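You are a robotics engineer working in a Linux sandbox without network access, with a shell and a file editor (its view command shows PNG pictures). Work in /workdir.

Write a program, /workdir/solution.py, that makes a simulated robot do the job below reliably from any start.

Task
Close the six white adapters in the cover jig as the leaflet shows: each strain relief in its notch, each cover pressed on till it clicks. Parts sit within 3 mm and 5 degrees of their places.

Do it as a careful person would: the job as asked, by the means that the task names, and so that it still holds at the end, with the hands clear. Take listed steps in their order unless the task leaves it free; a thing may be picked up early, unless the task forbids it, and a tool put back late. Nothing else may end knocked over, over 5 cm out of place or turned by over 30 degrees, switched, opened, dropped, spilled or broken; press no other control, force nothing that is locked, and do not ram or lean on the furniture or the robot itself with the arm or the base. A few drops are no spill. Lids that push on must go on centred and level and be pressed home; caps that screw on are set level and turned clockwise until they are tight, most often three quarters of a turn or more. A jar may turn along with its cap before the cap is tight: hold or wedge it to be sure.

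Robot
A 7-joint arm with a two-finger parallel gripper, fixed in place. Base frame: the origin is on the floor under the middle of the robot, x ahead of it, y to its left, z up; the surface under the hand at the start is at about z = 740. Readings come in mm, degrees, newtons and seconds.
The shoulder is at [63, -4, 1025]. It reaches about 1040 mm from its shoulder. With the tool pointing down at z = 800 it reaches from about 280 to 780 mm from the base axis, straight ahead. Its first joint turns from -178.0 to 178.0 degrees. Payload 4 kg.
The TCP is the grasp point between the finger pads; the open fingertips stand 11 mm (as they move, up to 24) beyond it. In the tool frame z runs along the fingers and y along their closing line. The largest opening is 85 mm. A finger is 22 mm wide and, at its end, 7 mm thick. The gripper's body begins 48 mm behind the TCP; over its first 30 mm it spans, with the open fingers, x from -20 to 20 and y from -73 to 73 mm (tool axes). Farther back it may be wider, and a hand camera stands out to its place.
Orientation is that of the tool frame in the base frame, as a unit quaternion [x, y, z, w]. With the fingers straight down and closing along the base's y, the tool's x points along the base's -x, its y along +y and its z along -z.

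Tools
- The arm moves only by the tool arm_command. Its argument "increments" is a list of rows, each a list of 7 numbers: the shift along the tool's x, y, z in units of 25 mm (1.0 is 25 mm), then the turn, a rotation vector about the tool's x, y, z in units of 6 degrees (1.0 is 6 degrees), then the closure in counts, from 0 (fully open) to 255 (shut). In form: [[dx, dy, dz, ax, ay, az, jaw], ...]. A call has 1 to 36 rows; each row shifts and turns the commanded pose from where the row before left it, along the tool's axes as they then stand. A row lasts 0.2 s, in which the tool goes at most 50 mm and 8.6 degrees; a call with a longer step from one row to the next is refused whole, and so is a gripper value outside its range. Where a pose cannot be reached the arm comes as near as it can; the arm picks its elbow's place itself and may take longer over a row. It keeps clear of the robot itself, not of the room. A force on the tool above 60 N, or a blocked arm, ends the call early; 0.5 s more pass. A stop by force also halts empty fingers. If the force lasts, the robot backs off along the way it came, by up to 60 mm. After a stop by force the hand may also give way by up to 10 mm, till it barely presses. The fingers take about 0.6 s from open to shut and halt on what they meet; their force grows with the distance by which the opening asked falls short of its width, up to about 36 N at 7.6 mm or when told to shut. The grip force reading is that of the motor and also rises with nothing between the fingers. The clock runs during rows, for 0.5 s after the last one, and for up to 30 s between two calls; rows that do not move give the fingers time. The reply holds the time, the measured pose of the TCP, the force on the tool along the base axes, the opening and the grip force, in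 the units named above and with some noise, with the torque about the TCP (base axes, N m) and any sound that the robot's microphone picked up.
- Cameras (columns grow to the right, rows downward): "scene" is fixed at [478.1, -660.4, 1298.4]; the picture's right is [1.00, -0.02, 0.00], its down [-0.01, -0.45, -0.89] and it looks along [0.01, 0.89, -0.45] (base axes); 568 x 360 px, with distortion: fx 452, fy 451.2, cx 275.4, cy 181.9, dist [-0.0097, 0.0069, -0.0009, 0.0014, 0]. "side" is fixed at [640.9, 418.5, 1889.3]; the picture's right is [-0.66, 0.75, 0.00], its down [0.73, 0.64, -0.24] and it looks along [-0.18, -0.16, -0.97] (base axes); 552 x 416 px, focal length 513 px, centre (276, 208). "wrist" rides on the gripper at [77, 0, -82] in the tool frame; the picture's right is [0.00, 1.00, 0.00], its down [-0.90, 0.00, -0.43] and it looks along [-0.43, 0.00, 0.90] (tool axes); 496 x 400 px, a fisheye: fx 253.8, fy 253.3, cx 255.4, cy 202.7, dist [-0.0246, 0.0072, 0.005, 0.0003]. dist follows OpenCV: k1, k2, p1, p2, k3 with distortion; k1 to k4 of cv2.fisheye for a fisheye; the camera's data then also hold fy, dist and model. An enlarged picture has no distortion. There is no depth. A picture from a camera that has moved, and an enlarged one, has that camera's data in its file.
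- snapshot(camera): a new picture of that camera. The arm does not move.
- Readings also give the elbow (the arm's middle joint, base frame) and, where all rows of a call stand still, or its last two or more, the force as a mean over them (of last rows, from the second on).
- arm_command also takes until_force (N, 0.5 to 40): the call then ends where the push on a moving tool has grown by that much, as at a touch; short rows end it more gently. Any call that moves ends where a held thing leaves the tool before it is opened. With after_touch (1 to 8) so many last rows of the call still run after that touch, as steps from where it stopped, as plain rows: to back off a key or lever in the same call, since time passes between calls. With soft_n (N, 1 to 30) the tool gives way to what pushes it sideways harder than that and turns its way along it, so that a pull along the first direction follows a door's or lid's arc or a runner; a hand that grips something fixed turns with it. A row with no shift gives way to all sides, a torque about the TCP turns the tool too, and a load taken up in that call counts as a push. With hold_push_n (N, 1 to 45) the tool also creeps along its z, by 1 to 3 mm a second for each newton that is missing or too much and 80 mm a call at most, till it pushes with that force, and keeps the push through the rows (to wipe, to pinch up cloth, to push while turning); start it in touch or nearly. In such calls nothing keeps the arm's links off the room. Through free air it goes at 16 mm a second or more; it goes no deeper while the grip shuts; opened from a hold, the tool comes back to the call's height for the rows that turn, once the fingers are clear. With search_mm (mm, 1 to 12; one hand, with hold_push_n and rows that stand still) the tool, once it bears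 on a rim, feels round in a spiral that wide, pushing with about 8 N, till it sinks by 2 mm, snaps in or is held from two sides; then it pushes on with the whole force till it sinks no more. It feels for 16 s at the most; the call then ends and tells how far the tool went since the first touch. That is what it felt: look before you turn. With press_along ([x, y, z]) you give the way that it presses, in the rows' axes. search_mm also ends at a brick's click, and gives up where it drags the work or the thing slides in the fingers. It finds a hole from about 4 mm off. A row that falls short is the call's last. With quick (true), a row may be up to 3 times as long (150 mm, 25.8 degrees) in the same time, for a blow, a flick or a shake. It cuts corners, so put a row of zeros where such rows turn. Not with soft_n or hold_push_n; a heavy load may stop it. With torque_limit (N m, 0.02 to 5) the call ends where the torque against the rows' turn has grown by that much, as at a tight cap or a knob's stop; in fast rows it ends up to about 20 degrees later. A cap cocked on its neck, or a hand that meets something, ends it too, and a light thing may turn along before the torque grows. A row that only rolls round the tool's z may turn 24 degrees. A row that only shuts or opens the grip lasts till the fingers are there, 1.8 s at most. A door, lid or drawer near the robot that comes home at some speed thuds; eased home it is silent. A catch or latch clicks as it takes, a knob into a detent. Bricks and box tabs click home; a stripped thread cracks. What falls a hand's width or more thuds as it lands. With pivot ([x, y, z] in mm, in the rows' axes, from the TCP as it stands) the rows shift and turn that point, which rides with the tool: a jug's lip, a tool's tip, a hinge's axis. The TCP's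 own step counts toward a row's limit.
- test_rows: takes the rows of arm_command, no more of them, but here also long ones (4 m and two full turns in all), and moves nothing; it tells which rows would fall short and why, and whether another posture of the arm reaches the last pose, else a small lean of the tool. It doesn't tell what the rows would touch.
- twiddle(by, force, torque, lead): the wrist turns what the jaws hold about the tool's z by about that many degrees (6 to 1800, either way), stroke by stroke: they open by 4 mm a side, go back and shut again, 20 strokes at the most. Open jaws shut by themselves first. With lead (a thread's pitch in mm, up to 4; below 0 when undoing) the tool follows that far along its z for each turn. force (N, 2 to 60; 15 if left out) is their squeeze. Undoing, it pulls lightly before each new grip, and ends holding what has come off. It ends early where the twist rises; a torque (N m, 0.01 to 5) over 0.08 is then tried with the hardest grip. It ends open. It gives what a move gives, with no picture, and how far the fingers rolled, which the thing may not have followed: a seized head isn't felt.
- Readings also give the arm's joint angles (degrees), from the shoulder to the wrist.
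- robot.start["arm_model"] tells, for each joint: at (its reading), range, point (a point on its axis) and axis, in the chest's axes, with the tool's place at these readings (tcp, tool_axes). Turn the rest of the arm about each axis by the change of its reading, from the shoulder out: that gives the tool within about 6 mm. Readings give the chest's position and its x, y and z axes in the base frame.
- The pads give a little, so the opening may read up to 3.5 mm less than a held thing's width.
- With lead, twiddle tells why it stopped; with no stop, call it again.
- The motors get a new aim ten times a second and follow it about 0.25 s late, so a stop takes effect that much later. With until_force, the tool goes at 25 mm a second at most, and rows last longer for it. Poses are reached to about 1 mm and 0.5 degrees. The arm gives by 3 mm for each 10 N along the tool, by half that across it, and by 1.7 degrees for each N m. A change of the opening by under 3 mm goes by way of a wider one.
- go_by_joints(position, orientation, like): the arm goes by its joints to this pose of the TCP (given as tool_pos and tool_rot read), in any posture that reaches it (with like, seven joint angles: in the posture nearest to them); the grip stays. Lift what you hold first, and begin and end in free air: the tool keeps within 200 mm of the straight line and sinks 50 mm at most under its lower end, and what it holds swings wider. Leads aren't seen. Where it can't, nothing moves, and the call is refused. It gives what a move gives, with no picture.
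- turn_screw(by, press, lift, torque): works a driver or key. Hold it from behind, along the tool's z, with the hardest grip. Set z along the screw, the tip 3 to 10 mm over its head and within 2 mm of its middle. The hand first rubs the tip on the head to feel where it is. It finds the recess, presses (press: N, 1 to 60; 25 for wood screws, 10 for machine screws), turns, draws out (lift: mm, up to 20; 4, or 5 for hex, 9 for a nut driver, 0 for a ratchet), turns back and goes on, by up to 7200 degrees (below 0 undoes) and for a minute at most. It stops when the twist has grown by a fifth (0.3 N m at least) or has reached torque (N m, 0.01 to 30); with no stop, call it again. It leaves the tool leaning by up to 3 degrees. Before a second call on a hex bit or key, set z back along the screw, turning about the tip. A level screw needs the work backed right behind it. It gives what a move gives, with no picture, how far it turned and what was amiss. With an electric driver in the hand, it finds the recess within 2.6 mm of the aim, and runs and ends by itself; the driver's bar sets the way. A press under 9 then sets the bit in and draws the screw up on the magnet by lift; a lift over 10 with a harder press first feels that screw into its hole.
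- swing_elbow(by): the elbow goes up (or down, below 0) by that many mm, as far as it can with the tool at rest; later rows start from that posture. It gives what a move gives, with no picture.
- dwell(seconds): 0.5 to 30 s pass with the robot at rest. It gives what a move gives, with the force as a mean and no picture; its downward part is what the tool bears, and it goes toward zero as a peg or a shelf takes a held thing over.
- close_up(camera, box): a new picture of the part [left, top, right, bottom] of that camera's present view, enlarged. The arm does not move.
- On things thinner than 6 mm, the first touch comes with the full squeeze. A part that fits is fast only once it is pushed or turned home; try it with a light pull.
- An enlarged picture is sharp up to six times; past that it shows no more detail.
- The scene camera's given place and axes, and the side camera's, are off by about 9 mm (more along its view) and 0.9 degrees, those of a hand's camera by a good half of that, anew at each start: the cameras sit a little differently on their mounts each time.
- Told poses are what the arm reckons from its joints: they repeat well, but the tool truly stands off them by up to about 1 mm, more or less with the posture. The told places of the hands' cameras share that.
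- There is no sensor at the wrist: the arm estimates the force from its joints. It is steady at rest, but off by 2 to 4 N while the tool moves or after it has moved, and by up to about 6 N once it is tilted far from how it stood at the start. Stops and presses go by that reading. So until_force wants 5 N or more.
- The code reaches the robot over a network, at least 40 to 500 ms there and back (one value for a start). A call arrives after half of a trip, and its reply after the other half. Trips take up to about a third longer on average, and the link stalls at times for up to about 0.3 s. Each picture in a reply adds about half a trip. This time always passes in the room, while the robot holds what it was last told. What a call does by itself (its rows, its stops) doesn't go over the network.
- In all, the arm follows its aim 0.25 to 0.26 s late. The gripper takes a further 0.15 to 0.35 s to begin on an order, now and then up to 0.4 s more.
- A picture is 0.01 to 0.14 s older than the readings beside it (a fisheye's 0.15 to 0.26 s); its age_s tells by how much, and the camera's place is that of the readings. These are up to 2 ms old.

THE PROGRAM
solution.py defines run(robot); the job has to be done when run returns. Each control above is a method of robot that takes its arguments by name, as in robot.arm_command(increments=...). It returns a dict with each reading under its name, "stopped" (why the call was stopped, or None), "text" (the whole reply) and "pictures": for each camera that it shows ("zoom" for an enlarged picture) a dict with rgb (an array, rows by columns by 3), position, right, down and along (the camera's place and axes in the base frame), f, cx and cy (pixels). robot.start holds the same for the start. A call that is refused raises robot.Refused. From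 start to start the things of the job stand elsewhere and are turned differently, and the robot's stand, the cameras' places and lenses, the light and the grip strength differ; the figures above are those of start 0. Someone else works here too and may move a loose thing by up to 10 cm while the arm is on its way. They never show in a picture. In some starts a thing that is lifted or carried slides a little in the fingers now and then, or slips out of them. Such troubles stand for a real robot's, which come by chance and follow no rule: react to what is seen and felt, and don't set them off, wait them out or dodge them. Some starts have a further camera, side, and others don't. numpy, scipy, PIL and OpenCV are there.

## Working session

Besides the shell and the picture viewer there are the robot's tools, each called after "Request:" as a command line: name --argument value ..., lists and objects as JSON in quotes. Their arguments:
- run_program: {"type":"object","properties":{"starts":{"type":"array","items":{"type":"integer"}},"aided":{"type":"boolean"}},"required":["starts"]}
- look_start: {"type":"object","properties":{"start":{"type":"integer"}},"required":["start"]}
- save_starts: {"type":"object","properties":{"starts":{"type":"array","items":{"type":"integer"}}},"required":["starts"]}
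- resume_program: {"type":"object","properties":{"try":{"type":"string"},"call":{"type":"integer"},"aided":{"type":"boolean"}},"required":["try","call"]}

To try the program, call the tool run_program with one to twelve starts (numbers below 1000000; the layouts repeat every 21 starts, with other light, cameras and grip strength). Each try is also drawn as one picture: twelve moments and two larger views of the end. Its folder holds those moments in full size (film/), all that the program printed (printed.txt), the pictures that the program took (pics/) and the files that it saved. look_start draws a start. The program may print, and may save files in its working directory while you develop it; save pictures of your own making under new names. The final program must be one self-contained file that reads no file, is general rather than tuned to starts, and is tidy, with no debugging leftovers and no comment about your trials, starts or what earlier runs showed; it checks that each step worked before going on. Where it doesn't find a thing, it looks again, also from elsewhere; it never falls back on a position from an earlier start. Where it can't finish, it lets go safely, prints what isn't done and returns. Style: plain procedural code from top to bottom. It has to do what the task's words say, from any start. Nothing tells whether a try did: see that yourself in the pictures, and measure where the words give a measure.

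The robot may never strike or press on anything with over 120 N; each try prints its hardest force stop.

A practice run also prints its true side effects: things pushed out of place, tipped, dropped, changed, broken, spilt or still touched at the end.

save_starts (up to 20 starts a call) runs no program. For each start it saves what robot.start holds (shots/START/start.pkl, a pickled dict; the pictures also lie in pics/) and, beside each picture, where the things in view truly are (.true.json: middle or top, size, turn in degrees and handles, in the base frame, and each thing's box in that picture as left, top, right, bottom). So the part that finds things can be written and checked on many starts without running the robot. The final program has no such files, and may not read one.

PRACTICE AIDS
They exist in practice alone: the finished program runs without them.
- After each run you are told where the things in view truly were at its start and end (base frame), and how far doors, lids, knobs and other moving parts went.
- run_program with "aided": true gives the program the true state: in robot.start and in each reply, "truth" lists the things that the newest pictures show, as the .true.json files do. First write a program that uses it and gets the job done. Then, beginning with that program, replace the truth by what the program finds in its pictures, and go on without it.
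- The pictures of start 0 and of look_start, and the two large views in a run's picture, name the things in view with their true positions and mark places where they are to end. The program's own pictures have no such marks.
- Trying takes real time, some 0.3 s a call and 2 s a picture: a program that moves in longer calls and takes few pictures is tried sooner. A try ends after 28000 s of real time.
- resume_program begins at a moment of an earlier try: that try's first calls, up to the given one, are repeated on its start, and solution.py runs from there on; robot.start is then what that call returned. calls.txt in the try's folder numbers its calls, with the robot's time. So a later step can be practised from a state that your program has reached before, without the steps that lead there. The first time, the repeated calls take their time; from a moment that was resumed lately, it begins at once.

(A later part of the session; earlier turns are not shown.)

```bash
cd /workdir; sed -n 420,790p src/main.py
```

```text
    return join(make(*pose[:2], height, pose[3]), make(*-eye[:3]))


# ---------------------------------------------------------------- the jig

def colours(view, points):
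    return np.moveaxis(sample(view["rgb"], project(view, points)).astype(np.float32), -1, 0)


def longest_row(centres):
    best = []
    for pair in itertools.permutations(centres, 2):
        row = list(pair)
        if abs(apart(*pair) - PITCH) > 14:
            continue
        while len(row) < 6:
            expected = row[-1] + (row[-1] - row[0]) / (len(row) - 1)
            nearest = min(centres, key=lambda centre: apart(centre, expected))
            if apart(nearest, expected) > 14:
                break
            row.append(nearest)
        best = max(best, row, key=len)
    return np.array(best)


def transformer_row(view):
    """The longest evenly spaced row of yellow transformers in the picture, as points of the base frame."""
    cell = 3.0
    points = grid(1000, 1000, cell) + [0, 0, TABLE_IN_BASE - TABLE + TRANSFORMER[2]]
    red, green, blue = colours(view, placed(inverse(state["jig"]), points))
    yellowness = cv2.GaussianBlur(np.minimum(red, green) - blue - np.abs(red - green), (0, 0), 1.3)
    rows = []
    for level in (50, 35, 24, 16):
        yellow = cv2.morphologyEx((yellowness > level).astype(np.uint8), cv2.MORPH_OPEN, np.ones((6, 6), np.uint8))
        _, _, stats, centres = cv2.connectedComponentsWithStats(yellow)
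        areas = stats[:, cv2.CC_STAT_AREA] * cell ** 2
        rows.append(longest_row(points[0, 0, :2] + centres[(areas > 600) & (areas < 3500)] * cell))
    return max(rows, key=len)


def set_jig(row, height):
    """Lay the jig's frame on a row of transformers; the leads are on the robot's side."""
    middle, along = row.mean(0), row[-1] - row[0]
    ahead = np.array([along[1], -along[0]])
    ahead *= np.sign(ahead @ (middle - SHOULDER_IN_BASE[:2]))
    state["jig"] = join(make(*middle, height, np.degrees(np.arctan2(ahead[1], ahead[0]))), make(*-TRANSFORMER[:2]))
    state["adapters"] = [make(y=PITCH * (2.5 - index)) for index in range(6)]


def lookout(direction):
    """A high hand pose near the robot, in that direction from its shoulder."""
    return join(make(*(shoulder() + [0, 0, 35]), direction), make(380))


def find_jig():
    """Find the whole row of adapters and return the picture from above that shows it."""
    plate = TABLE_IN_BASE - TABLE
    rows = [transformer_row(view_of(picture)) for picture in state["robot"].start["pictures"].values()]
    row = max(rows, key=len)
    go([np.r_[lookout(azimuth(hand()))[:3], hand()[3:]]])
    for direction in (azimuth(row.mean(0)) if len(row) else 0, 0, 50, -50, 100, -100):
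        state["jig"] = make()
        take_posture(lookout(direction))
        if len(row) < 3:
            row = transformer_row(snapshot())
        for _ in range(3):
            if len(row) < 3:
                break
            set_jig(row, plate)
            go([make(-70, 0, 230, 0, 22)])
            view = snapshot()
            row = transformer_row(view)
            if len(row) == 6:
                set_jig(row, plate)
                return view
        row = []
    raise Setback("the jig with its six adapters was not found")


def find_leaflet(view):
    """Fit the leaflet's lower outline; if it doesn't show, keep a wide place free for it."""
    half = LEAFLET_WIDTH / 2
    edges = [((0, y, 0), (0, 0, 4)) for y in np.linspace(-half + 8, half - 8, 16)]
    edges += [((0, side * half, z), (0, -side * 4, 0)) for side in (-1, 1) for z in np.linspace(8, 110, 8)]
    points, inward = np.array(edges, float).transpose(1, 0, 2)
    poses = np.array([make(x, y, TABLE, heading, -LEAFLET_LEAN) for x in range(78, 190, 3)
                      for y in range(-90, 91, 4) for heading in np.arange(-9, 9.1, 1.5)])
    image, turned = whiteness(view), axes(poses).transpose(0, 2, 1)
    inside, outside = (sample(image, project(view, poses[:, None, :3] + (points + way * inward) @ turned))
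                       for way in (1, -1))
    contrast = ((inside - outside) / (inside + outside + 20)).mean(1)
    if contrast.max() > 0.2:
        state["leaflet"], state["leaflet width"] = poses[contrast.argmax()], LEAFLET_WIDTH + 10


def find_marks(view, adapter, reach):
    """The pixels of the capacitor tops of an adapter that stands within reach of that pose, or None."""
    image, cell = whiteness(view), 0.2
    found = []
    for mark, radius in zip(MARKS, MARK_RADII):
        disc = np.clip((radius - np.linalg.norm(grid(radius + 1.2, radius + 1.2, cell), axis=-1)) / 0.4, -1, 1)
        found.append([hit[:3] for _, hit in search(view, image, disc, cell, join(adapter, make(*mark)), reach, least=0.8)])
    expected = placed(adapter, MARKS)[:, :2] @ [1, 1j]
    for choice in map(np.array, itertools.product(*found)):
        seen = choice[:, :2] @ [1, 1j]
        scale, shift = np.polyfit(expected, seen, 1)
        if abs(scale - 1) < 0.2 and np.abs(scale * expected + shift - seen).max() < 1.2:
            return project(view, choice)
    return None


def fit_adapter(sightings, adapter, mount=None):
    """Fit the adapter's pose to the marks seen, and the camera's mount too if one is given."""
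    def misfit(values):
        points, tried = placed(make(*values[:4]), MARKS), None if mount is None else values[4:]
        errors = [(project(view, points, tried) - marks).ravel() * 160 / view["f"] for view, marks in sightings]
        return np.concatenate(errors + ([] if mount is None else [tried / [80, 80, 80, 8, 8, 8]]))

    fit = least_squares(misfit, np.r_[adapter[:4], [] if mount is None else mount], loss="soft_l1", f_scale=0.2)
    return make(*fit.x[:4]), fit.x[4:], np.sqrt(np.mean(fit.fun ** 2))


def calibrate_camera():
    """Look at one adapter from all round to learn how the camera sits. Returns the plate's height."""
    adapter, sightings, state["mount"] = state["adapters"][2], [], make()
    centre = make(*MARKS.mean(0))
    # Heading, tilt and roll of the hand, how far back from its axis the camera looks, and how far away it is.
    for heading, tilt, roll, back, distance in (
            (0, 0, 0, 5, 230), (0, 0, 0, 25, 160), (0, 0, 22, 15, 170), (80, 0, 0, 5, 160), (80, 24, 0, 25, 170),
            (0, 0, 0, 0, 140), (-80, 24, 0, 25, 170), (-80, 0, 0, 5, 160), (0, 0, -22, 15, 170)):
        target = join(adapter, centre)
        sight = join(make(*state["eye"][:3]), make(-distance * np.sin(np.radians(back)), 0, -distance * np.cos(np.radians(back))))
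        pose = join(make(*target[:3], heading, tilt, roll), inverse(sight))
        if route(hand(), pose)[1] < 0:
            continue
        go([pose])
        view = close_up(target, 55 if sightings else 70)
        marks = find_marks(view, adapter, 20)
        if marks is not None:
            sightings.append((view, marks))
            adapter, state["mount"], error = fit_adapter(sightings, adapter, state["mount"])
    if len(sightings) < 6 or error > 0.3:
        raise Setback("the hand camera could not be calibrated")
    return state["jig"][2] + adapter[2]


def measure_adapter(index):
    for aside, height in ((0, 175), (25, 200), (-25, 230)):
        adapter = state["adapters"][index]
        centre = join(adapter, make(*MARKS.mean(0)))
        travel(camera_over(join(centre, make(10, aside)), height))
        view = close_up(centre, 50)
        marks = find_marks(view, adapter, 9)
        if marks is not None:
            adapter, _, error = fit_adapter([(view, marks)], adapter)
            if error < 0.25 and abs(adapter[2]) < 3:
                state["adapters"][index] = adapter
                return adapter
    raise Setback(f"adapter {index + 1} was not found in its place")


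def survey_jig():
    overview = find_jig()
    height = calibrate_camera()
    row = transformer_row(overview)
    if len(row) == 6:
        set_jig(row, height)
    find_leaflet(overview)


# ---------------------------------------------------------------- strain reliefs

def relief_template(cell, middle, length):
    """The silhouette of that stretch of a relief, seen from above."""
    x, y, _ = np.moveaxis(grid(length / 2, 7.5, cell), -1, 0)
    half = np.interp(x + middle, *RELIEF_OUTLINE, left=1.4, right=-1)
    return cv2.GaussianBlur(np.clip((half - np.abs(y)) / cell + 0.5, 0, 1), (0, 0), 0.2 / cell)


def match_relief(view, pose, reach, swing, middle, length):
    """(score, pose) of the relief that shows best near pose."""
    image, score, pose = greyness(view), 0.0, join(pose, make(middle))
    for cell, step in ((0.4, 4.0), (0.125, 0.5)):
        hits = search(view, image, relief_template(cell, middle, length), cell, pose, reach,
                      np.arange(-swing, swing + 0.1, step))
        if not hits:
            return 0.0, pose
        (score, pose), reach, swing = hits[0], 1.5, 5
    return score, join(pose, make(-middle))


def relief_edges(view, seat):
    """Places along a seated relief's outer part, and its middle and half width there against the brown plate."""
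    cell = 0.08
    points = grid(9, 11, cell) + [-10.5, 0, 0]
    red, green, _ = colours(view, placed(seat, points))
    redness = cv2.GaussianBlur((red - green) / (red + green + 10), (0, 0), 1.2)
    white, brown = np.percentile(redness, (10, 60))
    share = np.clip(5 - 6 * (redness - white) / max(brown - white, 0.01), 0, 1)
    _, labels, stats, _ = cv2.connectedComponentsWithStats((share > 0.05).astype(np.uint8))
    stats[0, cv2.CC_STAT_AREA] = 0
    share *= labels == stats[:, cv2.CC_STAT_AREA].argmax()
    return points[0, :, 0], (share * points[..., 1]).sum(0) / np.maximum(share.sum(0), 1), share.sum(0) * cell / 2


def gauge_relief(adapter):
    """How a relief at the notch stands off its seat, from a look from either side; None if it isn't there."""
    seat = join(adapter, RELIEF_SEAT)
    lines, slopes, spans, places = [], [], [], []
    for aside in (50, -50):
        travel(camera_over(join(seat, make(-3, aside)), 150))
        view = close_up(join(seat, make(-8)), 18)
        x, middle, half = relief_edges(view, seat)
        ribs, flange = (x > -16) & (x < -6), (x > -6) & (x < -2)
        if abs(half[ribs].mean() - 3.3) > 0.6:
            return None
        eye = within(seat, camera(view))
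        slopes.append(eye[1] / eye[2])
        lines.append(np.polyfit(x[ribs], middle[ribs], 1))
        spans.append(np.percentile((middle + half)[flange], 85) - np.percentile((middle - half)[flange], 15))
        places.append(x[flange][cv2.GaussianBlur(half, (0, 0), 5).ravel()[flange].argmax()] + 3.25)
    (heading, y), (tilt, z) = np.linalg.solve(np.c_[[1, 1], np.negative(slopes)], lines)
    roll = (spans[0] - spans[1]) / (2 * FLANGE * (2 - slopes[0] + slopes[1]))
    return make(np.mean(places), y, z, *np.degrees([heading, tilt, roll]))


def find_relief(adapter):
    """The pose of this adapter's relief, and whether it is at the notch rather than on the plate."""
    seat = join(adapter, RELIEF_SEAT)
    lying = at_height(join(seat, make(-18)), adapter[2] + FLANGE)
    for ahead, aside, radius in ((0, 0, 28), (-8, 18, 48), (-8, -18, 48), (-35, 0, 60)):
        travel(camera_over(join(lying, make(ahead, aside)), 170))
        view = close_up(join(lying, make(ahead)), radius)
        score, relief = match_relief(view, seat, 3.5, 16, -10, 15)
        other, loose = match_relief(view, lying, min(radius, 42), 180, -6, 24)
        if score > 0.8 and score > other - 0.05:
            return relief, True
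        if other > 0.78:
            return loose, False
    raise Setback("a strain relief was not found")


def wire_on_wall(adapter):
    """Whether the red wire lies over the right wall, where the cover would pinch it."""
    travel(camera_over(join(adapter, make(-50, -27)), 160))
    centre = make(-36, -9, 20)
    points = placed(centre, grid(17, 21, 0.2))
    red, green, _ = colours(close_up(join(adapter, centre), 25), placed(adapter, points))
    beyond = np.abs(points[..., :2]) - [COVER_LENGTH / 2 - 7, COVER_WIDTH / 2 - 7]
    depth = 7 - np.linalg.norm(np.maximum(beyond, 0), axis=-1)
    wall = (depth > 0.8) & (depth < 3) & (points[..., 1] < RELIEF_SEAT[1] - 4)
    return (wall & (green + 10 < 0.52 * (red + 10))).sum() > 50


def tuck_wire(adapter):
    """Sweep the wire in over the right wall with shut fingertips."""
    start, end = (join(adapter, make(-35.5, y, 21 + tip_reach(0))) for y in (-44, -22))
    state["jaw"] = JAW_SHUT
    travel(raised(start, 28))
    sink(start, (8, 0))
    move([end], 2.0, force=9)
    rise()


def sits_rightly(error, limit):
    angle = np.degrees(Rotation.from_matrix(axes(error)).magnitude())
    return angle < limit and np.hypot(*error[1:3]) < 2


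def pick_relief(relief):
    """Take a relief by the sides of its outer flange. Returns its pose in the hand."""
    grasp = join(relief, make(-13.4, 0, tip_reach(2 * FLANGE) - 2.8))
    state["jaw"] = JAW_RELIEF
    travel(raised(grasp, 34))
    sink(grasp, (10, 4, 0))
    held = within(hand(), relief) * [1, 0, 1, 0, 0, 0]
    grip(JAW_SHUT)
    if not 6.5 < state["opening"] < 11.5:
        grip(JAW_RELIEF)
        raise Setback("the fingers missed a strain relief")
    return held


def feed_path(relief):
    """A relief's way from the plate to just over its notch, reckoned from its seat.

    It first goes low to the wall, to the right of the notch. That feeds the wire through
    the notch, so that it arches to the left inside, clear of the walls.
    """
    return np.vstack([make(-20, -7, -8), make(-7.5, -5, -7), RELIEF_HOP])


def seat_relief(relief, adapter):
    """Bring a relief from the plate into its notch, feeling for the place where the wall enters its groove."""
    seat = join(adapter, RELIEF_SEAT)
    held = pick_relief(relief)
    way = join(join(seat, feed_path(within(seat, relief))), inverse(held))
    go([raised(hand(), 3), way[0]], 4.0)
    go(way[1:], 2.0)
    if not holding():
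        raise Setback("a strain relief slipped out of the fingers")
    for ahead in (0, -1, 1, -2, 2):
        goal = join(join(seat, make(ahead)), inverse(held))
        go([raised(goal, 6)], 2.0)
        if press(goal, 7, 0.7) < 1.3:
            break
    grip(JAW_RELIEF)
    rise()


def square_relief(adapter, error):
    """Take a seated relief by its flange, which squares it; if it is pitched, bend its lead back too."""
    seat = join(adapter, RELIEF_SEAT)
    bend = -np.sign(error[4]) * LEAD_SPRING if abs(error[4]) > 2.5 else 0
    lean_back = max(0, error[4] - bend) if bend else 0
    held = pick_relief(join(seat, make(0, *error[1:3] * [1, bend != 0], tilt=lean_back)))
    if bend:
        go([join(join(seat, make(tilt=lean_back - error[4] + tilt)), inverse(held)) for tilt in (bend, 0)], 2.0)
    grip(JAW_RELIEF)
    rise()


def straighten_relief(adapter, limit):
    """Look at a seated relief, and square it till it is within limit degrees of its place."""
    for tries_left in (3, 2, 1, 0):
        error = gauge_relief(adapter)
        if error is None:
            raise Setback("a strain relief is not in its notch")
        if sits_rightly(error, limit if tries_left else max(limit, 5)):
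            return
        if tries_left:
            square_relief(adapter, error)
    raise Setback("a strain relief stays askew in its notch")


def fit_relief(index):
    """Seat this adapter's relief so that its cover can go on."""
    adapter = measure_adapter(index)
    relief, at_notch = find_relief(adapter)
    if not at_notch:
        seat_relief(relief, adapter)
    for _ in range(3):
        if not wire_on_wall(adapter):
            straighten_relief(adapter, 6)
            return state["reliefs fitted"].add(index)
        tuck_wire(adapter)
    raise Setback(f"the wire of adapter {index + 1} stays on the wall")


# ---------------------------------------------------------------- finding covers

def cover_template(cell):
    x, y, _ = np.moveaxis(grid(COVER_LENGTH / 2 + 6, COVER_WIDTH / 2 + 6, cell), -1, 0)
    template = np.full(x.shape, 0.25)
    for (back, front, half), shade in (((-52, 52, 29), 1.0), (LABEL, 0.55), (BARCODE, 0.75)):
        template[(x >= back) & (x <= front) & (np.abs(y) <= half)] = shade
    return cv2.GaussianBlur(template, (0, 0), 0.8)


def fit_label(view, cover, free):
    """Fit the first so many values of a cover's pose to its label's edges; None if they aren't there."""
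    back, front, half = LABEL
    edges = [((x, side * half, 0), (0, side, 0)) for side in (-1, 1) for x in np.linspace(back + 2, front - 2, 20)]
    edges += [((x, y, 0), (side, 0, 0)) for x, side in ((back, -1), (front, 1)) for y in np.linspace(2 - half, half - 2, 15)]
    points, outward = np.array(edges, float).transpose(1, 0, 2)
    image, cover = np.log(whiteness(view) + 15), cover.copy()
    for span in (3.0, 2.0, 1.0):
        offsets = np.linspace(-span, span, 41)
        lines = project(view, placed(cover, points[:, None] + offsets[:, None] * outward[:, None]))
        slope = cv2.GaussianBlur(np.gradient(sample(image, lines), axis=1), (0, 1), 2.5)
        each, best = np.arange(len(points)), slope[:, 1:-1].argmax(1) + 1
```

```bash
cd /workdir; sed -n 790,1145p src/main.py; cat src/harness.py; cat src/x7.py
```

```text
        each, best = np.arange(len(points)), slope[:, 1:-1].argmax(1) + 1
        step = (lines[:, -1] - lines[:, 0]) / 40
        seen = lines[each, best] + step * np.clip(vertex(*(slope[each, best + k] for k in (-1, 0, 1))), -1, 1)[:, None]
        along = project(view, placed(cover, points + np.cross(outward, [0, 0, 1]))) - lines[:, 20]
        normal = along[:, ::-1] * [1, -1] / (along ** 2).sum(1)[:, None]

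        def misfit(values):
            return ((project(view, placed(np.r_[values, cover[free:]], points)) - seen) * normal).sum(1)

        fit = least_squares(misfit, cover[:free], loss="cauchy", f_scale=span / 8)
        cover[:free] = fit.x
    rise_across = slope.sum(1)
    return cover if np.mean((np.abs(fit.fun) < 0.3) & (rise_across > 0.08)) > 0.7 else None


def measure_cover(guess, reach=12, swing=8, heights=(0,)):
    """The pose of the cover near guess, from an enlarged picture; None if there is none."""
    view = close_up(guess, 60 + reach)
    eye = join(hand(), state["eye"])[:3]
    hits = []
    for height in heights:
        plane = guess + make(*(eye - guess[:3]) * height / (eye[2] - guess[2]))
        hits += search(view, whiteness(view), cover_template(1.0), 1.0, plane, reach, np.arange(-swing, swing + 1, 4))
    for _, hit in sorted(hits, key=lambda hit: -hit[0])[:4]:
        for start in (hit, join(hit, make(heading=180))):
            cover = fit_label(view, start, 6)
            if cover is None:
                continue
            if abs(cover[2] - TABLE - COVER_HEIGHT) < 4 and lean(cover) < 5:
                level = fit_label(view, cover * [1, 1, 1, 1, 0, 0], 4)
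                cover = cover if level is None else level
            return cover
    return None


def on_adapter(cover):
    """The index of the adapter that this cover sits on about rightly, or None."""
    for index, adapter in enumerate(state["adapters"]):
        error = within(join(adapter, COVER_SEAT), cover)
        if np.hypot(*error[:2]) < 2.2 and abs(error[2]) < 3.5 and abs(error[3]) < 2.5 and lean(error) < 4:
            return index
    return None


def survey(side):
    """Look over the table left (1) or right (-1) of the jig, or the jig itself (0), for loose covers."""
    centre = make(0, 380 * side, TABLE)
    cells = state["table cells"]
    bare, covers = np.zeros(cells.shape[:2], bool), []
    heights = (0, 28) if side else (0, 14, 28, 40)
    seats = [join(state["adapters"][index], COVER_SEAT) for index in state["closed"]]
    state["jaw"] = JAW_OPEN
    for x, tilt in ((-130, 8), (-50, 24)):
        travel(make(x, 330 * side, 215, 15 * side, tilt))
        view = snapshot()
        red, green, blue = colours(view, cells)
        bare |= (green > 1.08 * red + 2) & (green > 0.97 * blue) & (2 * green > 1.1 * (red + blue))
        hits = []
        for height in heights:
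            hits += search(view, whiteness(view), cover_template(2.0), 2.0, raised(centre, COVER_HEIGHT + height),
                           340 if side else 280, range(0, 360, 6), least=0.55)
        tried = []
        for _, hit in sorted(hits, key=lambda hit: -hit[0]):
            if any(apart(hit, other) < 45 for other in covers + tried) or any(apart(hit, seat) < 25 for seat in seats):
                continue
            tried.append(hit)
            cover = measure_cover(hit, heights=(0, -12, 12))
            if cover is not None and on_adapter(cover) not in state["closed"]:
                covers.append(cover)
    elsewhere = [old for old in state["loose covers"] if apart(old, centre) > 280 and all(apart(old, new) > 45 for new in covers)]
    state["loose covers"] = elsewhere + covers
    if side:
        region = cells[..., 1] * side > 80
        state["bare table"][region] = bare[region]
        if bare[region].sum() > 2000:
            state["wall"] = np.percentile(cells[region & bare][:, 0], 99.5)
    return covers


# ---------------------------------------------------------------- bringing covers within reach

def cover_grasp(heading=0, offset=0, tilt=0):
    """A hand pose in a cover's frame, with the fingertips just over the cover's lower edge."""
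    tip, angle = tip_reach(COVER_WIDTH), np.radians(tilt)
    height = 4.5 - COVER_HEIGHT + tip * np.cos(angle) + 11 * np.sin(angle)
    return join(make(heading=heading), make(offset - (tip - 10) * np.sin(angle), 0, height, 0, tilt))


def rank_grasps(cover, others):
    """(effort, grasp) for the grasps of a cover, easiest first. Over 100 a grasp won't do.

    Only the one with no effort, upright and with the camera at the label's end, serves to fit the cover.
    """
    kinds = np.array(list(itertools.product((0, 180), (0, -15, 15, -30), TILTS)))
    grasps = np.array([cover_grasp(*kind) for kind in kinds])
    poses = join(cover, grasps)
    above = poses.copy()
    above[:, 2] = np.maximum(poses[:, 2] + 30, CARRY_HEIGHT)
    balls, boxes = hand_balls(COVER_OPENING), obstacles(others)
    margin = np.minimum(slack(poses, balls, boxes), slack(above, balls, boxes))
    effort = np.abs(kinds) @ [0.02, 0.4, 1] + np.where(margin < 0, 100 - 20 * margin, 0)
    return [(effort[index], grasps[index]) for index in np.argsort(effort)]


def pick_cover(cover, grasp):
    """Take a cover, after a last look from above it. Returns its pose in the hand."""
    state["jaw"] = JAW_COVER
    pose = join(cover, grasp)
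    travel(at_height(pose, max(pose[2] + 55, CARRY_HEIGHT)))
    seen = measure_cover(cover)
    if seen is None or apart(seen, cover) > 8 or abs(wrap(seen[3] - cover[3])) > 8:
        raise Setback("a cover is no longer where it was")
    pose = join(seen, grasp)
    go([raised(pose, 30)], 20.0)
    sink(pose, (12, 0))
    held = within(hand(), seen) * [1, 0, 1, 1, 1, 0]
    grip(JAW_SHUT)
    if abs(state["opening"] - COVER_WIDTH) > 3.5:
        grip(JAW_COVER)
        raise Setback("the fingers did not close squarely on a cover")
    state["loose covers"] = [other for other in state["loose covers"] if other is not cover]
    return held


def free_spot(cover, grasp, others):
    """A bare place on the table to which this grasp can bring the cover, the handier the better."""
    cells = state["table cells"]
    own = distance_to(obstacles([cover])[-1:], cells + [0, 0, 5]) < 16
    bare = (state["bare table"] | own) & (distance_to(obstacles(others), cells + [0, 0, 5]) > 0)
    room = cv2.distanceTransform(np.pad(bare, 1).astype(np.uint8), cv2.DIST_L2, 5)[1:-1, 1:-1] * 4.0
    places = cells[::5, ::5][room[::5, ::5] > 72]
    spots = np.array([make(x, y, TABLE + COVER_HEIGHT, heading) for x, y, _ in places for heading in range(0, 360, 20)])
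    if not len(spots):
        return None
    balls, boxes = hand_balls(COVER_OPENING), obstacles(others)
    spots = spots[slack(join(spots, grasp), balls, boxes) >= 0]
    if not len(spots):
        return None
    upright = slack(join(spots, cover_grasp()), balls, boxes)
    cost = (30 * np.maximum(12 - upright, 0) + np.linalg.norm(spots[:, :2] - cover[:2], axis=1)
            + 0.5 * np.abs(wrap(spots[:, 3] - cover[3])))
    for spot in spots[np.argsort(cost)[:400]]:
        if route(join(cover, grasp), join(spot, grasp), others, inverse(grasp))[1] >= 0:
            return spot
    return None


def shift_cover(cover, grasp, spot):
    held = pick_cover(cover, grasp)
    goal = join(spot, inverse(held))
    travel(at_height(goal, max(goal[2] + 40, CARRY_HEIGHT)), held)
    go([raised(goal, 15)], 15.0)
    press(goal, 6, 2.0)
    grip(JAW_COVER)
    state["loose covers"].append(spot)
    go([raised(hand(), 55)], 20.0)


def hook_pose(point, heading, tilt):
    """The hand pose at which the back of the shut fingers meets a cover's top edge at point."""
    behind = (COVER_HEIGHT - 4) / np.cos(np.radians(tilt))
    return join(make(*point, heading, tilt), make(11, 0, tip_reach(0) - behind))


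def plan_swing(cover, others):
    """Hand poses that hook a cover behind one end and swing it round to where it is easier to take.

    Pulled near one end, a cover turns about a point near the other.
    """
    balls, boxes = hand_balls(0.0), obstacles(others)
    outline = [(x, y, -COVER_HEIGHT + 3) for x in (-52, -26, 0, 26, 52) for y in (-29, 29)]
    best_effort, best = rank_grasps(cover, others)[0][0] - 10, None
    for end, side, angle in itertools.product((-1, 1), (-1, 1), (20, 35, 50, 65)):
        pivot = make(-40 * end)
        poses = [join(join(cover, pivot + make(heading=-end * side * part)), -pivot) for part in np.linspace(0, angle, 6)]
        gaps = [distance_to(boxes, placed(pose, outline)).min() for pose in poses]
        effort = rank_grasps(poses[-1], others)[0][0] + 0.1 * angle
        if min(gaps) < min(12, gaps[0] - 1) or effort >= best_effort:
            continue
        points = [placed(poses[0], (38 * end, 43 * side, 0))] + [placed(pose, (38 * end, 29 * side, 0)) for pose in poses]
        facing = poses[0][3] + 90 * side - end * side * angle / 2
        for tilt, aside in itertools.product(TILTS, (0, -15, 15, -30, 30)):
            stroke = np.array([hook_pose(point, facing + aside, tilt) for point in points])
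            if abs(aside) + angle / 2 < 60 and slack(np.vstack([stroke, raised(stroke, 50)]), balls, boxes).min() >= 0:
                best_effort, best = effort, stroke
                break
    return best


def swing_cover(cover, stroke):
    state["jaw"] = JAW_COVER
    travel(at_height(stroke[0], max(stroke[0][2] + 50, CARRY_HEIGHT)))
    seen = measure_cover(cover)
    if seen is not None and apart(seen, cover) > 6:
        raise Setback("a cover is no longer where it was")
    grip(JAW_SHUT)
    sink(stroke[0], (25, 0))
    move(stroke[1:], 4.0, force=10)
    go([hand() + stroke[0] - stroke[1]], 4.0)
    go([raised(hand(), 55)], 20.0)


# ---------------------------------------------------------------- fitting covers

def put_cover_on(held, index):
    """Bring the held cover over its adapter, see how it sits in the fingers and press it on."""
    seat = join(state["adapters"][index], COVER_SEAT)
    travel(raised(join(seat, inverse(held)), 32), held)
    state["latched"] = False
    for heights in ((24, 17), (9,), ()):
        cover = measure_cover(join(hand(), held), 8, 0, (0, -5)) if holding() else None
        if cover is None:
            raise Setback("a cover slipped in the fingers")
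        held = within(hand(), cover)
        goal = join(seat, inverse(held))
        sink(goal, heights)
    state["reliefs fitted"].discard(index)
    if press(goal, 8) < 4 and not state["latched"]:
        press(goal, 22, 1.0)
    grip(JAW_COVER)
    rise()


def cover_sits(index):
    seat = join(state["adapters"][index], COVER_SEAT)
    state["jaw"] = JAW_COVER
    travel(camera_over(join(seat, make(35)), 185))
    cover = measure_cover(seat, heights=(0, 8))
    return cover is not None and on_adapter(cover) == index


def press_cover(index):
    """Press on the middle of a cover with shut fingertips."""
    goal = join(state["adapters"][index], COVER_SEAT + make(z=tip_reach(0)))
    state["jaw"] = JAW_SHUT
    travel(raised(goal, 25))
    press(goal, 30)
    rise()


def confirm_cover(index):
    """Count an adapter as closed if its cover has clicked and sits rightly."""
    if not state["latched"] and cover_sits(index):
        press_cover(index)
    if not state["latched"]:
        raise Setback(f"the cover of adapter {index + 1} does not click")
    state["closed"].add(index)
    state["reliefs fitted"].add(index)
    if not cover_sits(index):
        print(f"The cover of adapter {index + 1} has clicked, but was not seen in its place.")


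def vacant_adapters():
    return state["reliefs fitted"] - state["closed"]


def work_on_cover(covers):
    """Do the next thing to the handiest of these covers: fit it, bring it nearer or swing it round."""
    choices = []
    for cover in covers:
        others = [other for other in state["loose covers"] if other is not cover]
        choices.append((rank_grasps(cover, others), cover, others))
    choices.sort(key=lambda choice: choice[0][0][0] + apart(choice[1], shoulder()) / 20)
    for grasps, cover, others in choices:
        if grasps[0][0] == 0 and not lies_on_jig(cover):
            index = min(vacant_adapters(), key=lambda index: apart(state["adapters"][index], cover))
            measure_adapter(index)
            put_cover_on(pick_cover(cover, grasps[0][1]), index)
            return confirm_cover(index)
        for effort, grasp in grasps[:6]:
            spot = free_spot(cover, grasp, others) if effort < 100 else None
            if spot is not None:
                return shift_cover(cover, grasp, spot)
        stroke = None if lies_on_jig(cover) else plan_swing(cover, others)
        if stroke is not None:
            return swing_cover(cover, stroke)
    raise Setback("no cover can be taken as it lies")


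def lies_on_jig(cover):
    return cover[2] > TABLE + COVER_HEIGHT + 5


def clear_jig():
    """Lay any cover that lies loose on the jig back on the table."""
    for _ in range(3):
        strays = [cover for cover in survey(0) if lies_on_jig(cover)]
        if not strays:
            return
        work_on_cover(strays)


# ---------------------------------------------------------------- the job

def attempt(step, *arguments):
    """Run a step; after a setback free the hand and return None."""
    try:
        result = step(*arguments)
        return False if result is None else result
    except (Setback, state["robot"].Refused) as setback:
        print("Setback:", setback)
    try:
        let_go()
    except (Setback, state["robot"].Refused) as setback:
        print("Setback:", setback)
    return None


def fit_all_reliefs():
    for index in list(range(6)) * 3:
        if index not in state["reliefs fitted"]:
            attempt(fit_relief, index)


def fit_all_covers():
    for side in (1, -1, 0) * 3:
        setbacks = 0
        for _ in range(14):
            covers = attempt(survey, side) if vacant_adapters() and setbacks < 3 else None
            if not covers:
                break
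            if attempt(work_on_cover, covers) is None:
                setbacks += 1
                attempt(clear_jig)
                fit_all_reliefs()


def begin(robot):
    cells = grid(320, 680, 4.0) + [0, 0, TABLE]
    state.update({"robot": robot, "jig": make(), "mount": make(), "jaw": JAW_OPEN, "latched": False, "wall": 280.0,
                  "leaflet": make(90, 0, TABLE, 0, -LEAFLET_LEAN), "leaflet width": LEAFLET_WIDTH + 100,
                  "table cells": cells, "bare table": np.zeros(cells.shape[:2], bool),
                  "adapters": [], "loose covers": [], "reliefs fitted": set(), "closed": set()})
    note(robot.start)
    state["wrist"] = view_of(robot.start["pictures"]["wrist"])
    state["eye"] = within(state["hand"], state["wrist"]["told"])


def run(robot):
    begin(robot)
    if any(attempt(survey_jig) is not None for _ in range(3)):
        fit_all_reliefs()
        fit_all_covers()
        for index in sorted(state["closed"]):
            attempt(straighten_relief, state["adapters"][index], 3)
        attempt(travel, make(-120, 0, 200))
    for index in range(6):
        if index not in state["reliefs fitted"]:
            print(f"Not done: adapter {index + 1} has neither its strain relief nor its cover fitted.")
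        elif index not in state["closed"]:
            print(f"Not done: adapter {index + 1} has no cover pressed on.")
    print(f"{len(state['closed'])} of 6 adapters are closed.")


# ======== development logging only
import pickle as _pk, time as _tm, traceback as _tb
np.set_printoptions(precision=2, suppress=True, linewidth=200)
_LOG = []
_MV = open('moves.txt', 'w'); _print = print
def _both(*a):
    _print(*a, file=_MV); _MV.flush()
def print(*a):
    _print(*a); _both(*a)
def _fmt(x):
    if isinstance(x, dict) and 'rgb' in x: return f"view{x.get('n')}"
    if isinstance(x, dict): return '{' + ','.join(f'{k}:{_fmt(v)}' for k, v in x.items()) + '}'
    if isinstance(x, np.ndarray): return '[' + ' '.join(f'{v:.2f}'.rstrip('0').rstrip('.') for v in x.ravel()[:14]) + ']'
    if isinstance(x, (list, tuple)): return '(' + ', '.join(_fmt(v) for v in x[:8]) + ')'
    if isinstance(x, float): return f'{x:.3g}'
    return str(x)[:60]
def _wrap(name, args=True, pre=False):
    f = globals()[name]
    def g(*a, **k):
        if pre: print(f"== {name} {_fmt(a) if args else ''} t={state.get('t')} call {state.get('ncall')}")
        r = f(*a, **k)
        if not pre or r is not None: print(f"{name} {_fmt(a) if args else ''} -> {_fmt(r)}")
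        return r
    globals()[name] = g
_note = note
def note(reply):
    state['ncall'] = state.get('ncall', -1) + 1
    _note(reply)
    if 'time' in reply: state['t'] = reply['time']; state['reply'] = reply
    state['stop'] = reply.get('stopped')
    if reply.get('truth'): state['truth'] = reply['truth']
    extra = [l for l in reply['text'].splitlines() if l.startswith('heard') or 'reach' in l or 'stopped' in l and 'as much as was asked' not in l]
    if extra: print('   !!', state['ncall'], [e[:170] for e in extra])
    return reply
_view_of = view_of
def view_of(p):
    v = _view_of(p); v['n'] = len(_LOG)
    _LOG.append(dict(v, jig=state['jig'].copy(), mount=state['mount'].copy(), hand=state['hand'].copy(), call=state.get('ncall'), who=[f.name for f in _tb.extract_stack()[-8:-1] if f.name != 'g'], adapters=[a.copy() for a in state['adapters']]))
    return v
_move = move
def move(goals, step=40.0, still=1, force=None):
    r = _move(goals, step, still, force); y = state['reply']
    _both(f"   {state['ncall']} t={state['t']} move{len(goals)} f={force} at {_fmt(hand())} err {_fmt(np.r_[(hand()-goals[-1])[:3], wrap((hand()-goals[-1])[3:])]) if len(goals) else ''} F {y['contact_force']} w {y['grip_width']} j {[round(j) for j in y['joint angles']]} {'STOP ' + r[:18] if r else ''}")
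    return r
for _n in ('fit_relief', 'pick_relief', 'seat_relief', 'square_relief', 'tuck_wire', 'survey', 'pick_cover', 'put_cover_on', 'shift_cover', 'swing_cover', 'confirm_cover'): _wrap(_n, pre=True)
for _n in ('match_relief', 'press', 'press_cover', 'measure_cover', 'measure_adapter'): _wrap(_n)
for _n in ('transformer_row', 'fit_adapter', 'calibrate_camera', 'free_spot', 'plan_swing'): _wrap(_n, args=False)
_run = run
def run(robot):
    t0 = _tm.time()
    try: _run(robot)
    finally:
        print('jig', _fmt(state['jig']), 'leaflet', _fmt(state['leaflet']), 'wall', state['wall'], 'mount', _fmt(state['mount']), 'real', round(_tm.time() - t0), 'cpu', round(_tm.process_time()), 'pics', len(_LOG))
        _pk.dump(_LOG, open('log.pkl', 'wb'))
        print(' ' * 3000)
VERBOSE = False
def _truth(index, tag=''):
    a = state['adapters'][index]; out = []
    ts = state.get('truth', [])
    for t in ts:
        p = placed(inverse(join(state['jig'], a)), np.array(t['centre']))
        if 'relief' in t['name'] and np.hypot(p[0] + 60, p[1] + 16) < 40:
            out.append(f"{p.round(1)} yaw {wrap(t['yaw'] + 90 - state['jig'][3] - a[3]):.0f} tilt {t['tilt']}")
    _LOG[-1]['truth'] = ts; _LOG[-1]['tag'] = (index, tag[:6])
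    print('@', index, tag, 'view', len(_LOG) - 1, ' | '.join(out))
def _index(adapter): return int(np.argmin([apart(adapter, a) for a in state['adapters']]))
_gauge, _pinched = gauge_relief, wire_on_wall
def gauge_relief(adapter):
    g = _gauge(adapter); i = _index(adapter)
    _truth(i, ('cover ' if i in state['closed'] else 'gauge ') + f"{None if g is None else np.round(g, 1)}"); return g
def wire_on_wall(adapter):
    r = _pinched(adapter); _LOG[-1]['tag'] = (_index(adapter), f'wire {int(r)}')
    if r: print('@', _index(adapter), 'wire', r)
    return r
_mc = measure_cover
def measure_cover(*a, **k):
    r = _mc(*a, **k)
    if r is not None and holding(): _both('      held', _fmt(within(hand(), r)))
    return r

# experiment: vary the feed and the yaw overshoot
_seed = [0]
def feed_path(relief):
    i = _index(hand() + make(70, 16))
    aside = (0, 3.5, 7, 10, 13, 7)[(i + _seed[0]) % 6]
    over = (0, 8, 16)[(i // 2 + _seed[0] // 6) % 3] if relief[3] < 0 else 0
    print('@', i, 'feed aside', aside, 'over', over)
    extra = [RELIEF_HOP[1] + make(heading=-over), RELIEF_HOP[1]] if over else []
    return np.vstack([make(-20, -aside, -8), make(-7.5, -0.7 * aside, -7), RELIEF_HOP] + extra)
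_run7 = _run
def _run(robot):
    _seed[0] = int(robot.start['pictures']['wrist']['rgb'].sum()) % 18
    _run7(robot)
```

```bash
cd /workdir; ls runs | tail -30; cat my/tab.py; cat sum.sh; python3 my/tab.py runs/029*
```

```text
023_start1
024_start1
025_start1
026_start3
027_start3
027_start8
028_start0
028_start10
028_start12
028_start14
028_start16
028_start19
028_start2
028_start4
028_start5
028_start6
028_start7
028_start9
029_start1
029_start11
029_start12
029_start13
029_start15
029_start16
029_start17
029_start18
029_start3
029_start7
029_start8
029_start9
# one line an adapter: what happened to it.  g = open gauge, c = gauge under the cover: (yaw pitch roll / true yaw, true tilt)
import sys,re
for d in sys.argv[1:]:
    rows={i:[] for i in range(6)}; cur=0; other=[]
    for l in open(d+'/printed.txt'):
        m=re.match(r'== fit_relief \((\d)',l) or re.match(r'== put_cover_on \(\[.*\], (\d)',l)
        if m: cur=int(m.group(1))
        if l.startswith('== put_c'): rows[cur].append('PUT')
        m=re.match(r'@ (\d) feed (.*)',l)
        if m: rows[cur].append(re.sub('[a-z]+ ','',m.group(2)).replace(' ','/'))
        m=re.match(r'press \(\[.*\], (7, 0.7|8|22, 1|30)\) -> (.*)',l)
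        if m and (m.group(1)!='7, 0.7' and m.group(1)!='8' or float(m.group(2))>1.25): rows[cur].append(f'p{m.group(1).split(",")[0]}:{float(m.group(2)):.1f}')
        m=re.match(r'@ (\d) (gauge|cover) (\[.*?\]|None) view (\d+)(?: .* yaw (\S+) tilt (\S+))?',l)
        if m:
            cur=int(m.group(1)); g=m.group(3)
            g='None' if g=='None' else ' '.join(f'{float(v):.0f}'.replace('-0','0') for v in g.strip('[]').split()[3:])
            rows[cur].append(f'{m.group(2)[0]}({g}/{(m.group(5) or "?").replace("-0","0")} {m.group(6)})')
        if re.match(r'@ \d wire',l): rows[cur].append('WIRE')
        if 'heard' in l and ('pop' in l or 'snap' not in l): rows[cur].append(re.search("heard: ([a-z ,]*)",l).group(1).upper())
        if l.startswith('Setback') or 'Error' in l or 'clicked' in l: other.append(l.strip().replace('Setback: ','')[:44])
        if 'adapters are closed' in l: other.append(l[:6])
    print('#',d[5:],'; '.join(f'{other.count(o)}x {o}' if other.count(o)>1 else o for o in dict.fromkeys(other)))
    for i in range(6): print(' ',i,' '.join(rows[i])[:170])
#!/bin/bash
# short account of the given run folders
for d in "$@"; do echo "#### $d"; grep -E '^@|Setb|heard|^press.*, (7, 0.7|8|22, 1|30)\)|^== (shift|swing|put|tuck|square)|Not done|closed\.|^jig|Error|clicked|!!' $d/printed.txt | sed -E 's/^press \(\[[^]]*\], /press /; s/^== put_cover_on \(\[[^]]*\], /== put /; s/^== (square|tuck).* t=/== \1 t=/' | cut -c1-${W:-150}; done
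# 029_start1 the fingers did not close squarely on a cove; no cover can be taken as it lies; 3x a strain relief stays askew in its notch; 6 of 6
  0 7/16 g(-4 -1 1/-4 1) PUT c(-5 -1 -8/-5 1) c(-6 0 -1/-6 1) c(-5 0 -4/-5 1) c(-6 0 0/-5 0)
  1 0/0 WIRE g(0 0 1/0 0) PUT c(0 1 6/0 5) c(0 1 6/0 5) c(0 1 6/0 5) c(0 1 6/0 5)
  2 3.5/0 g(-1 0 0/-1 0) PUT c(1 0 -6/1 6) c(1 0 -5/1 5) c(1 0 -5/1 5) c(2 0 -5/1 5)
  3 7/0 g(1 1 0/1 1) PUT c(1 2 4/1 4) c(1 2 4/1 4) c(1 1 4/1 4) c(1 1 3/1 3)
  4 10/8 g(0 0 1/0 0) PUT c(-3 0 1/-2 1) c(-1 0 1/-1 1)
  5 13/0 g(0 0 0/0 0) PUT c(0 1 2/-1 1)
# 029_start11 9x no cover can be taken as it lies; a strain relief stays askew in its notch; 5 of 6
  0 0/8 g(-2 0 1/-2 0) PUT c(-2 0 1/-2 0)
  1 3.5/0 g(0 0 1/0 0) PUT c(0 1 2/0 2)
  2 7/16 g(-1 1 1/-1 1)
  3 10/0 g(0 0 1/0 0) PUT c(0 1 4/0 3) c(0 1 3/0 2)
  4 13/0 g(2 1 -1/2 2) PUT c(3 1 1/3 2) c(3 1 -1/3 2) c(4 2 10/4 1) c(4 2 8/3 2)
  5 7/0 g(0 1 3/-1 2) PUT c(0 1 4/-1 3) c(0 1 3/-1 3) c(-1 1 3/-1 3) c(-1 1 2/-1 2)
# 029_start12 6 of 6
  0 3.5/16 p7:5.8 p7:5.9 p7:3.1 p7:5.9 p7:3.2 g(-3 0 0/-3 1) PUT c(-2 0 5/-1 5) c(0 1 4/0 4) c(0 0 5/1 4) c(2 1 4/2 3)
  1 7/0 g(0 0 1/0 0) PUT c(0 1 5/0 5) c(0 1 4/0 4) c(1 2 4/2 4) c(2 2 4/3 4)
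  2 10/0 g(1 1 0/1 1) PUT c(2 1 -2/3 2) c(3 2 -2/4 2) c(4 2 -2/4 3) c(4 2 0/5 2)
  3 13/0 g(0 1 0/0 0) PUT c(0 1 -1/0 1)
  4 7/8 g(0 -1 0/0 1) PUT c(-1 0 2/-1 2)
  5 0/0 g(0 1 0/0 1) PUT c(-1 0 0/-1 1)
# 029_start13 2x a strain relief stays askew in its notch; 5x the wire of adapter 3 stays on the wall; the hand did not get where it should (None); 3x adapter 6 was not found in its place; 4 of 6
  0 13/8 g(-1 0 0/-1 1) PUT c(0 0 0/0 1)
  1 7/0 WIRE g(0 1 2/-1 1) PUT c(0 1 8/0 7) c(0 1 7/0 6) c(0 1 6/0 6) c(0 1 5/0 5)
  2 0/16 WIRE g(-6 0 1/-7 1) g(-6 0 1/-7 1) g(-7 0 1/-7 1) g(-6 0 1/-7 1) WIRE WIRE WIRE WIRE WIRE WIRE WIRE WIRE WIRE WIRE WIRE WIRE WIRE WIRE WIRE
  3 3.5/0 g(-1 2 4/-1 3) PUT c(0 1 5/-1 4) c(-1 1 4/-1 4) c(-1 1 2/-1 3)
  4 7/0 g(1 1 -1/1 2) PUT c(2 1 -1/2 2)
  5 10/0 g(0 1 1/-1 1) PUT p8:1.8 p22:0.1
# 029_start15 6 of 6
  0 7/0 g(0 1 0/0 0) PUT c(2 0 -2/2 1)
  1 10/0 WIRE g(0 1 1/0 1) PUT c(0 1 2/0 3)
  2 13/8 g(0 -1 1/0 1) PUT c(-1 -1 2/-1 2)
  3 7/0 g(0 1 2/0 2) PUT c(0 1 2/0 2)
  4 0/16 WIRE g(-6 -1 0/-6 3) PUT c(-5 0 3/-6 4) c(-5 -1 1/-5 2) c(-5 0 1/-5 1) c(-5 0 0/-5 1)
  5 3.5/0 g(0 0 0/0 0) PUT c(0 1 4/0 4) c(0 1 4/0 4) c(0 1 2/0 2)
# 029_start16 3x a strain relief stays askew in its notch; 9x no cover can be taken as it lies; 5 of 6
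  0 7/0 g(2 0 0/3 2) PUT c(3 0 0/3 2)
  1 0/0 WIRE g(0 1 2/0 2) PUT c(-1 2 9/-1 7) c(0 1 10/0 8) c(0 1 9/0 8) c(0 1 10/0 9)
  2 3.5/8 g(-1 0 1/-1 0) PUT c(-1 1 1/-1 1)
  3 7/0 g(0 1 3/0 3)
  4 10/16 g(-6 -1 0/-6 2) g(-6 0 1/-6 1) g(-6 -2 0/-6 1) g(-6 -1 -2/-6 1) WIRE g(-5 0 0/-6 1) PUT c(-6 -1 3/-6 3) c(-5 -1 2/-6 2) c(-5 -1 1/-6 2) c(-6 -1 2/-6 2)
  5 13/0 g(0 0 1/0 0) PUT c(0 1 5/0 5) c(0 1 4/0 4) c(1 1 5/1 4) c(0 1 3/0 4)
# 029_start17 3x a strain relief stays askew in its notch; 4x the wire of adapter 3 stays on the wall; the fingers did not close squarely on a cove; the fingers missed a strain relief; 5 of 6
  0 7/8 g(0 0 2/0 1) PUT c(-1 0 1/-1 1)
  1 0/0 g(0 1 0/0 0) PUT c(0 0 9/0 9) c(0 0 10/0 9) c(0 0 9/0 9) c(0 0 8/0 8)
  2 3.5/16 g(-6 0 -1/-6 1) g(-7 0 2/-7 1) g(-6 0 -9/-6 1) g(-6 0 -2/-6 2) WIRE g(-7 0 1/-8 1) g(-7 1 0/-7 1) g(-7 1 -1/-8 1) g(-7 1 -3/-8 1) WIRE WIRE WIRE WIRE WIRE WIRE WIR
  3 7/0 g(0 0 0/0 0) PUT c(0 1 2/0 2)
  4 10/0 g(0 0 0/0 0) PUT c(1 0 -3/1 2) c(1 0 -3/1 2) c(2 0 -4/2 3)
  5 13/0 g(0 0 0/0 1) PUT c(-1 2 2/-1 2)
# 029_start18 2x a strain relief stays askew in its notch; 6 of 6
  0 7/16 g(-6 -1 2/-5 2) g(-5 -1 2/-5 1) PUT c(-5 -1 2/-5 1) c(-6 0 2/-5 1) c(-6 -1 0/-6 0) POP c(-6 -1 1/-6 1)
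  1 0/0 WIRE g(0 0 1/0 1) PUT c(0 1 9/0 6) c(-1 1 6/-1 5) c(-1 2 4/-1 3) c(-2 1 3/-2 3)
  2 3.5/0 g(0 0 0/0 0) PUT c(2 1 -1/2 2)
  3 7/0 g(0 0 2/0 0) PUT c(1 1 4/1 4) c(0 2 3/0 3) c(1 1 5/1 5) c(0 1 5/0 5)
  4 10/8 g(0 1 0/0 1) PUT c(-1 -1 1/-1 1)
  5 13/0 p7:5.1 g(-2 0 0/-2 0) PUT c(-2 0 1/-2 1)
# 029_start3 a strain relief stays askew in its notch; 6 of 6
  0 7/0 g(2 0 -1/2 1) PUT c(2 0 -2/2 2) c(3 0 -2/3 2) c(4 0 -2/4 2) c(5 0 -2/5 1)
  1 10/0 g(0 1 -2/0 1) PUT c(-1 1 1/-1 2)
  2 13/8 g(0 0 0/0 0) PUT c(0 0 -2/0 1)
  3 7/0 p7:3.1 g(0 1 0/0 1) PUT c(0 1 -1/1 1)
  4 0/16 WIRE g(0 0 0/0 1) PUT c(-7 -1 0/-7 1) c(-7 0 0/-7 1) c(-6 0 0/-5 1) c(-6 0 1/-6 1)
  5 3.5/0 g(-1 0 0/-1 1) PUT c(-1 0 4/-1 6) c(-1 1 5/0 6) c(0 0 5/0 6) c(-1 0 4/-1 6)
# 029_start7 2x a strain relief stays askew in its notch; 6 of 6
  0 3.5/16 g(-1 0 1/-1 0) PUT c(-5 1 2/-6 1) c(-4 0 -6/-4 1) c(-4 0 0/-4 1) c(-3 0 0/-3 0)
  1 7/0 g(-4 0 -2/-4 2) PUT c(-3 2 1/-3 2) c(-4 2 0/-4 1) c(-4 2 -2/-4 2) c(-1 2 2/-1 3)
  2 10/0 g(-1 1 0/-1 0) PUT c(2 1 -3/2 3) c(2 1 -3/2 3) c(2 1 -3/2 3) c(2 1 -3/3 3)
  3 13/0 g(0 2 1/-1 2) PUT c(0 1 8/1 8) c(-1 2 8/0 9) c(-1 2 4/-1 5) c(-2 2 4/-2 4)
  4 7/8 g(0 -1 2/-1 2) PUT c(-2 -1 1/-1 2)
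  5 0/0 g(0 1 1/0 1) PUT c(0 0 7/0 7) c(0 1 6/0 7) c(1 0 11/1 11) c(0 1 10/0 11)
# 029_start8 a strain relief stays askew in its notch; 6 of 6
  0 3.5/0 g(0 0 1/0 1) PUT c(1 0 -1/1 3)
  1 7/0 g(0 1 3/0 2) PUT c(0 1 4/0 3) c(0 1 4/0 3) c(0 1 3/-1 3) c(0 1 3/0 2)
  2 10/8 g(-1 0 1/-1 0) PUT c(-2 0 2/-2 1)
  3 13/0 g(0 0 1/0 0) PUT c(0 1 4/1 3) c(1 2 3/1 2) c(0 1 2/0 2)
  4 7/16 g(-3 -1 1/-3 1) PUT c(-7 0 1/-7 1) c(-6 0 1/-6 1) c(-6 0 1/-6 0) c(-6 0 -2/-6 0)
  5 0/0 g(0 0 1/0 0) PUT c(0 1 6/-1 4) c(0 1 5/-1 4) c(-1 0 4/-1 4) c(-1 1 4/-1 3)
# 029_start9 2x a strain relief stays askew in its notch; the fingers missed a strain relief; 6 of 6
  0 13/8 g(0 0 1/0 0) PUT c(-1 0 2/-1 1)
  1 7/0 g(0 1 1/-1 1) PUT c(0 1 5/0 4) c(0 1 4/-1 4) c(0 1 3/0 3)
  2 0/16 p7:5.2 g(-5 0 1/-5 1) PUT c(-6 0 2/-6 2) c(-6 0 0/-7 1) c(-6 0 0/-6 1) c(-6 1 0/-7 1)
  3 3.5/0 g(-1 1 3/-1 3) PUT c(0 1 6/0 6) c(0 1 7/0 7) c(-1 1 6/-1 6) c(0 1 8/0 8)
  4 7/0 g(0 1 0/0 1) PUT c(2 0 -4/2 4)
  5 10/0 g(0 0 0/0 1) PUT c(-1 0 2/-2 2)
```

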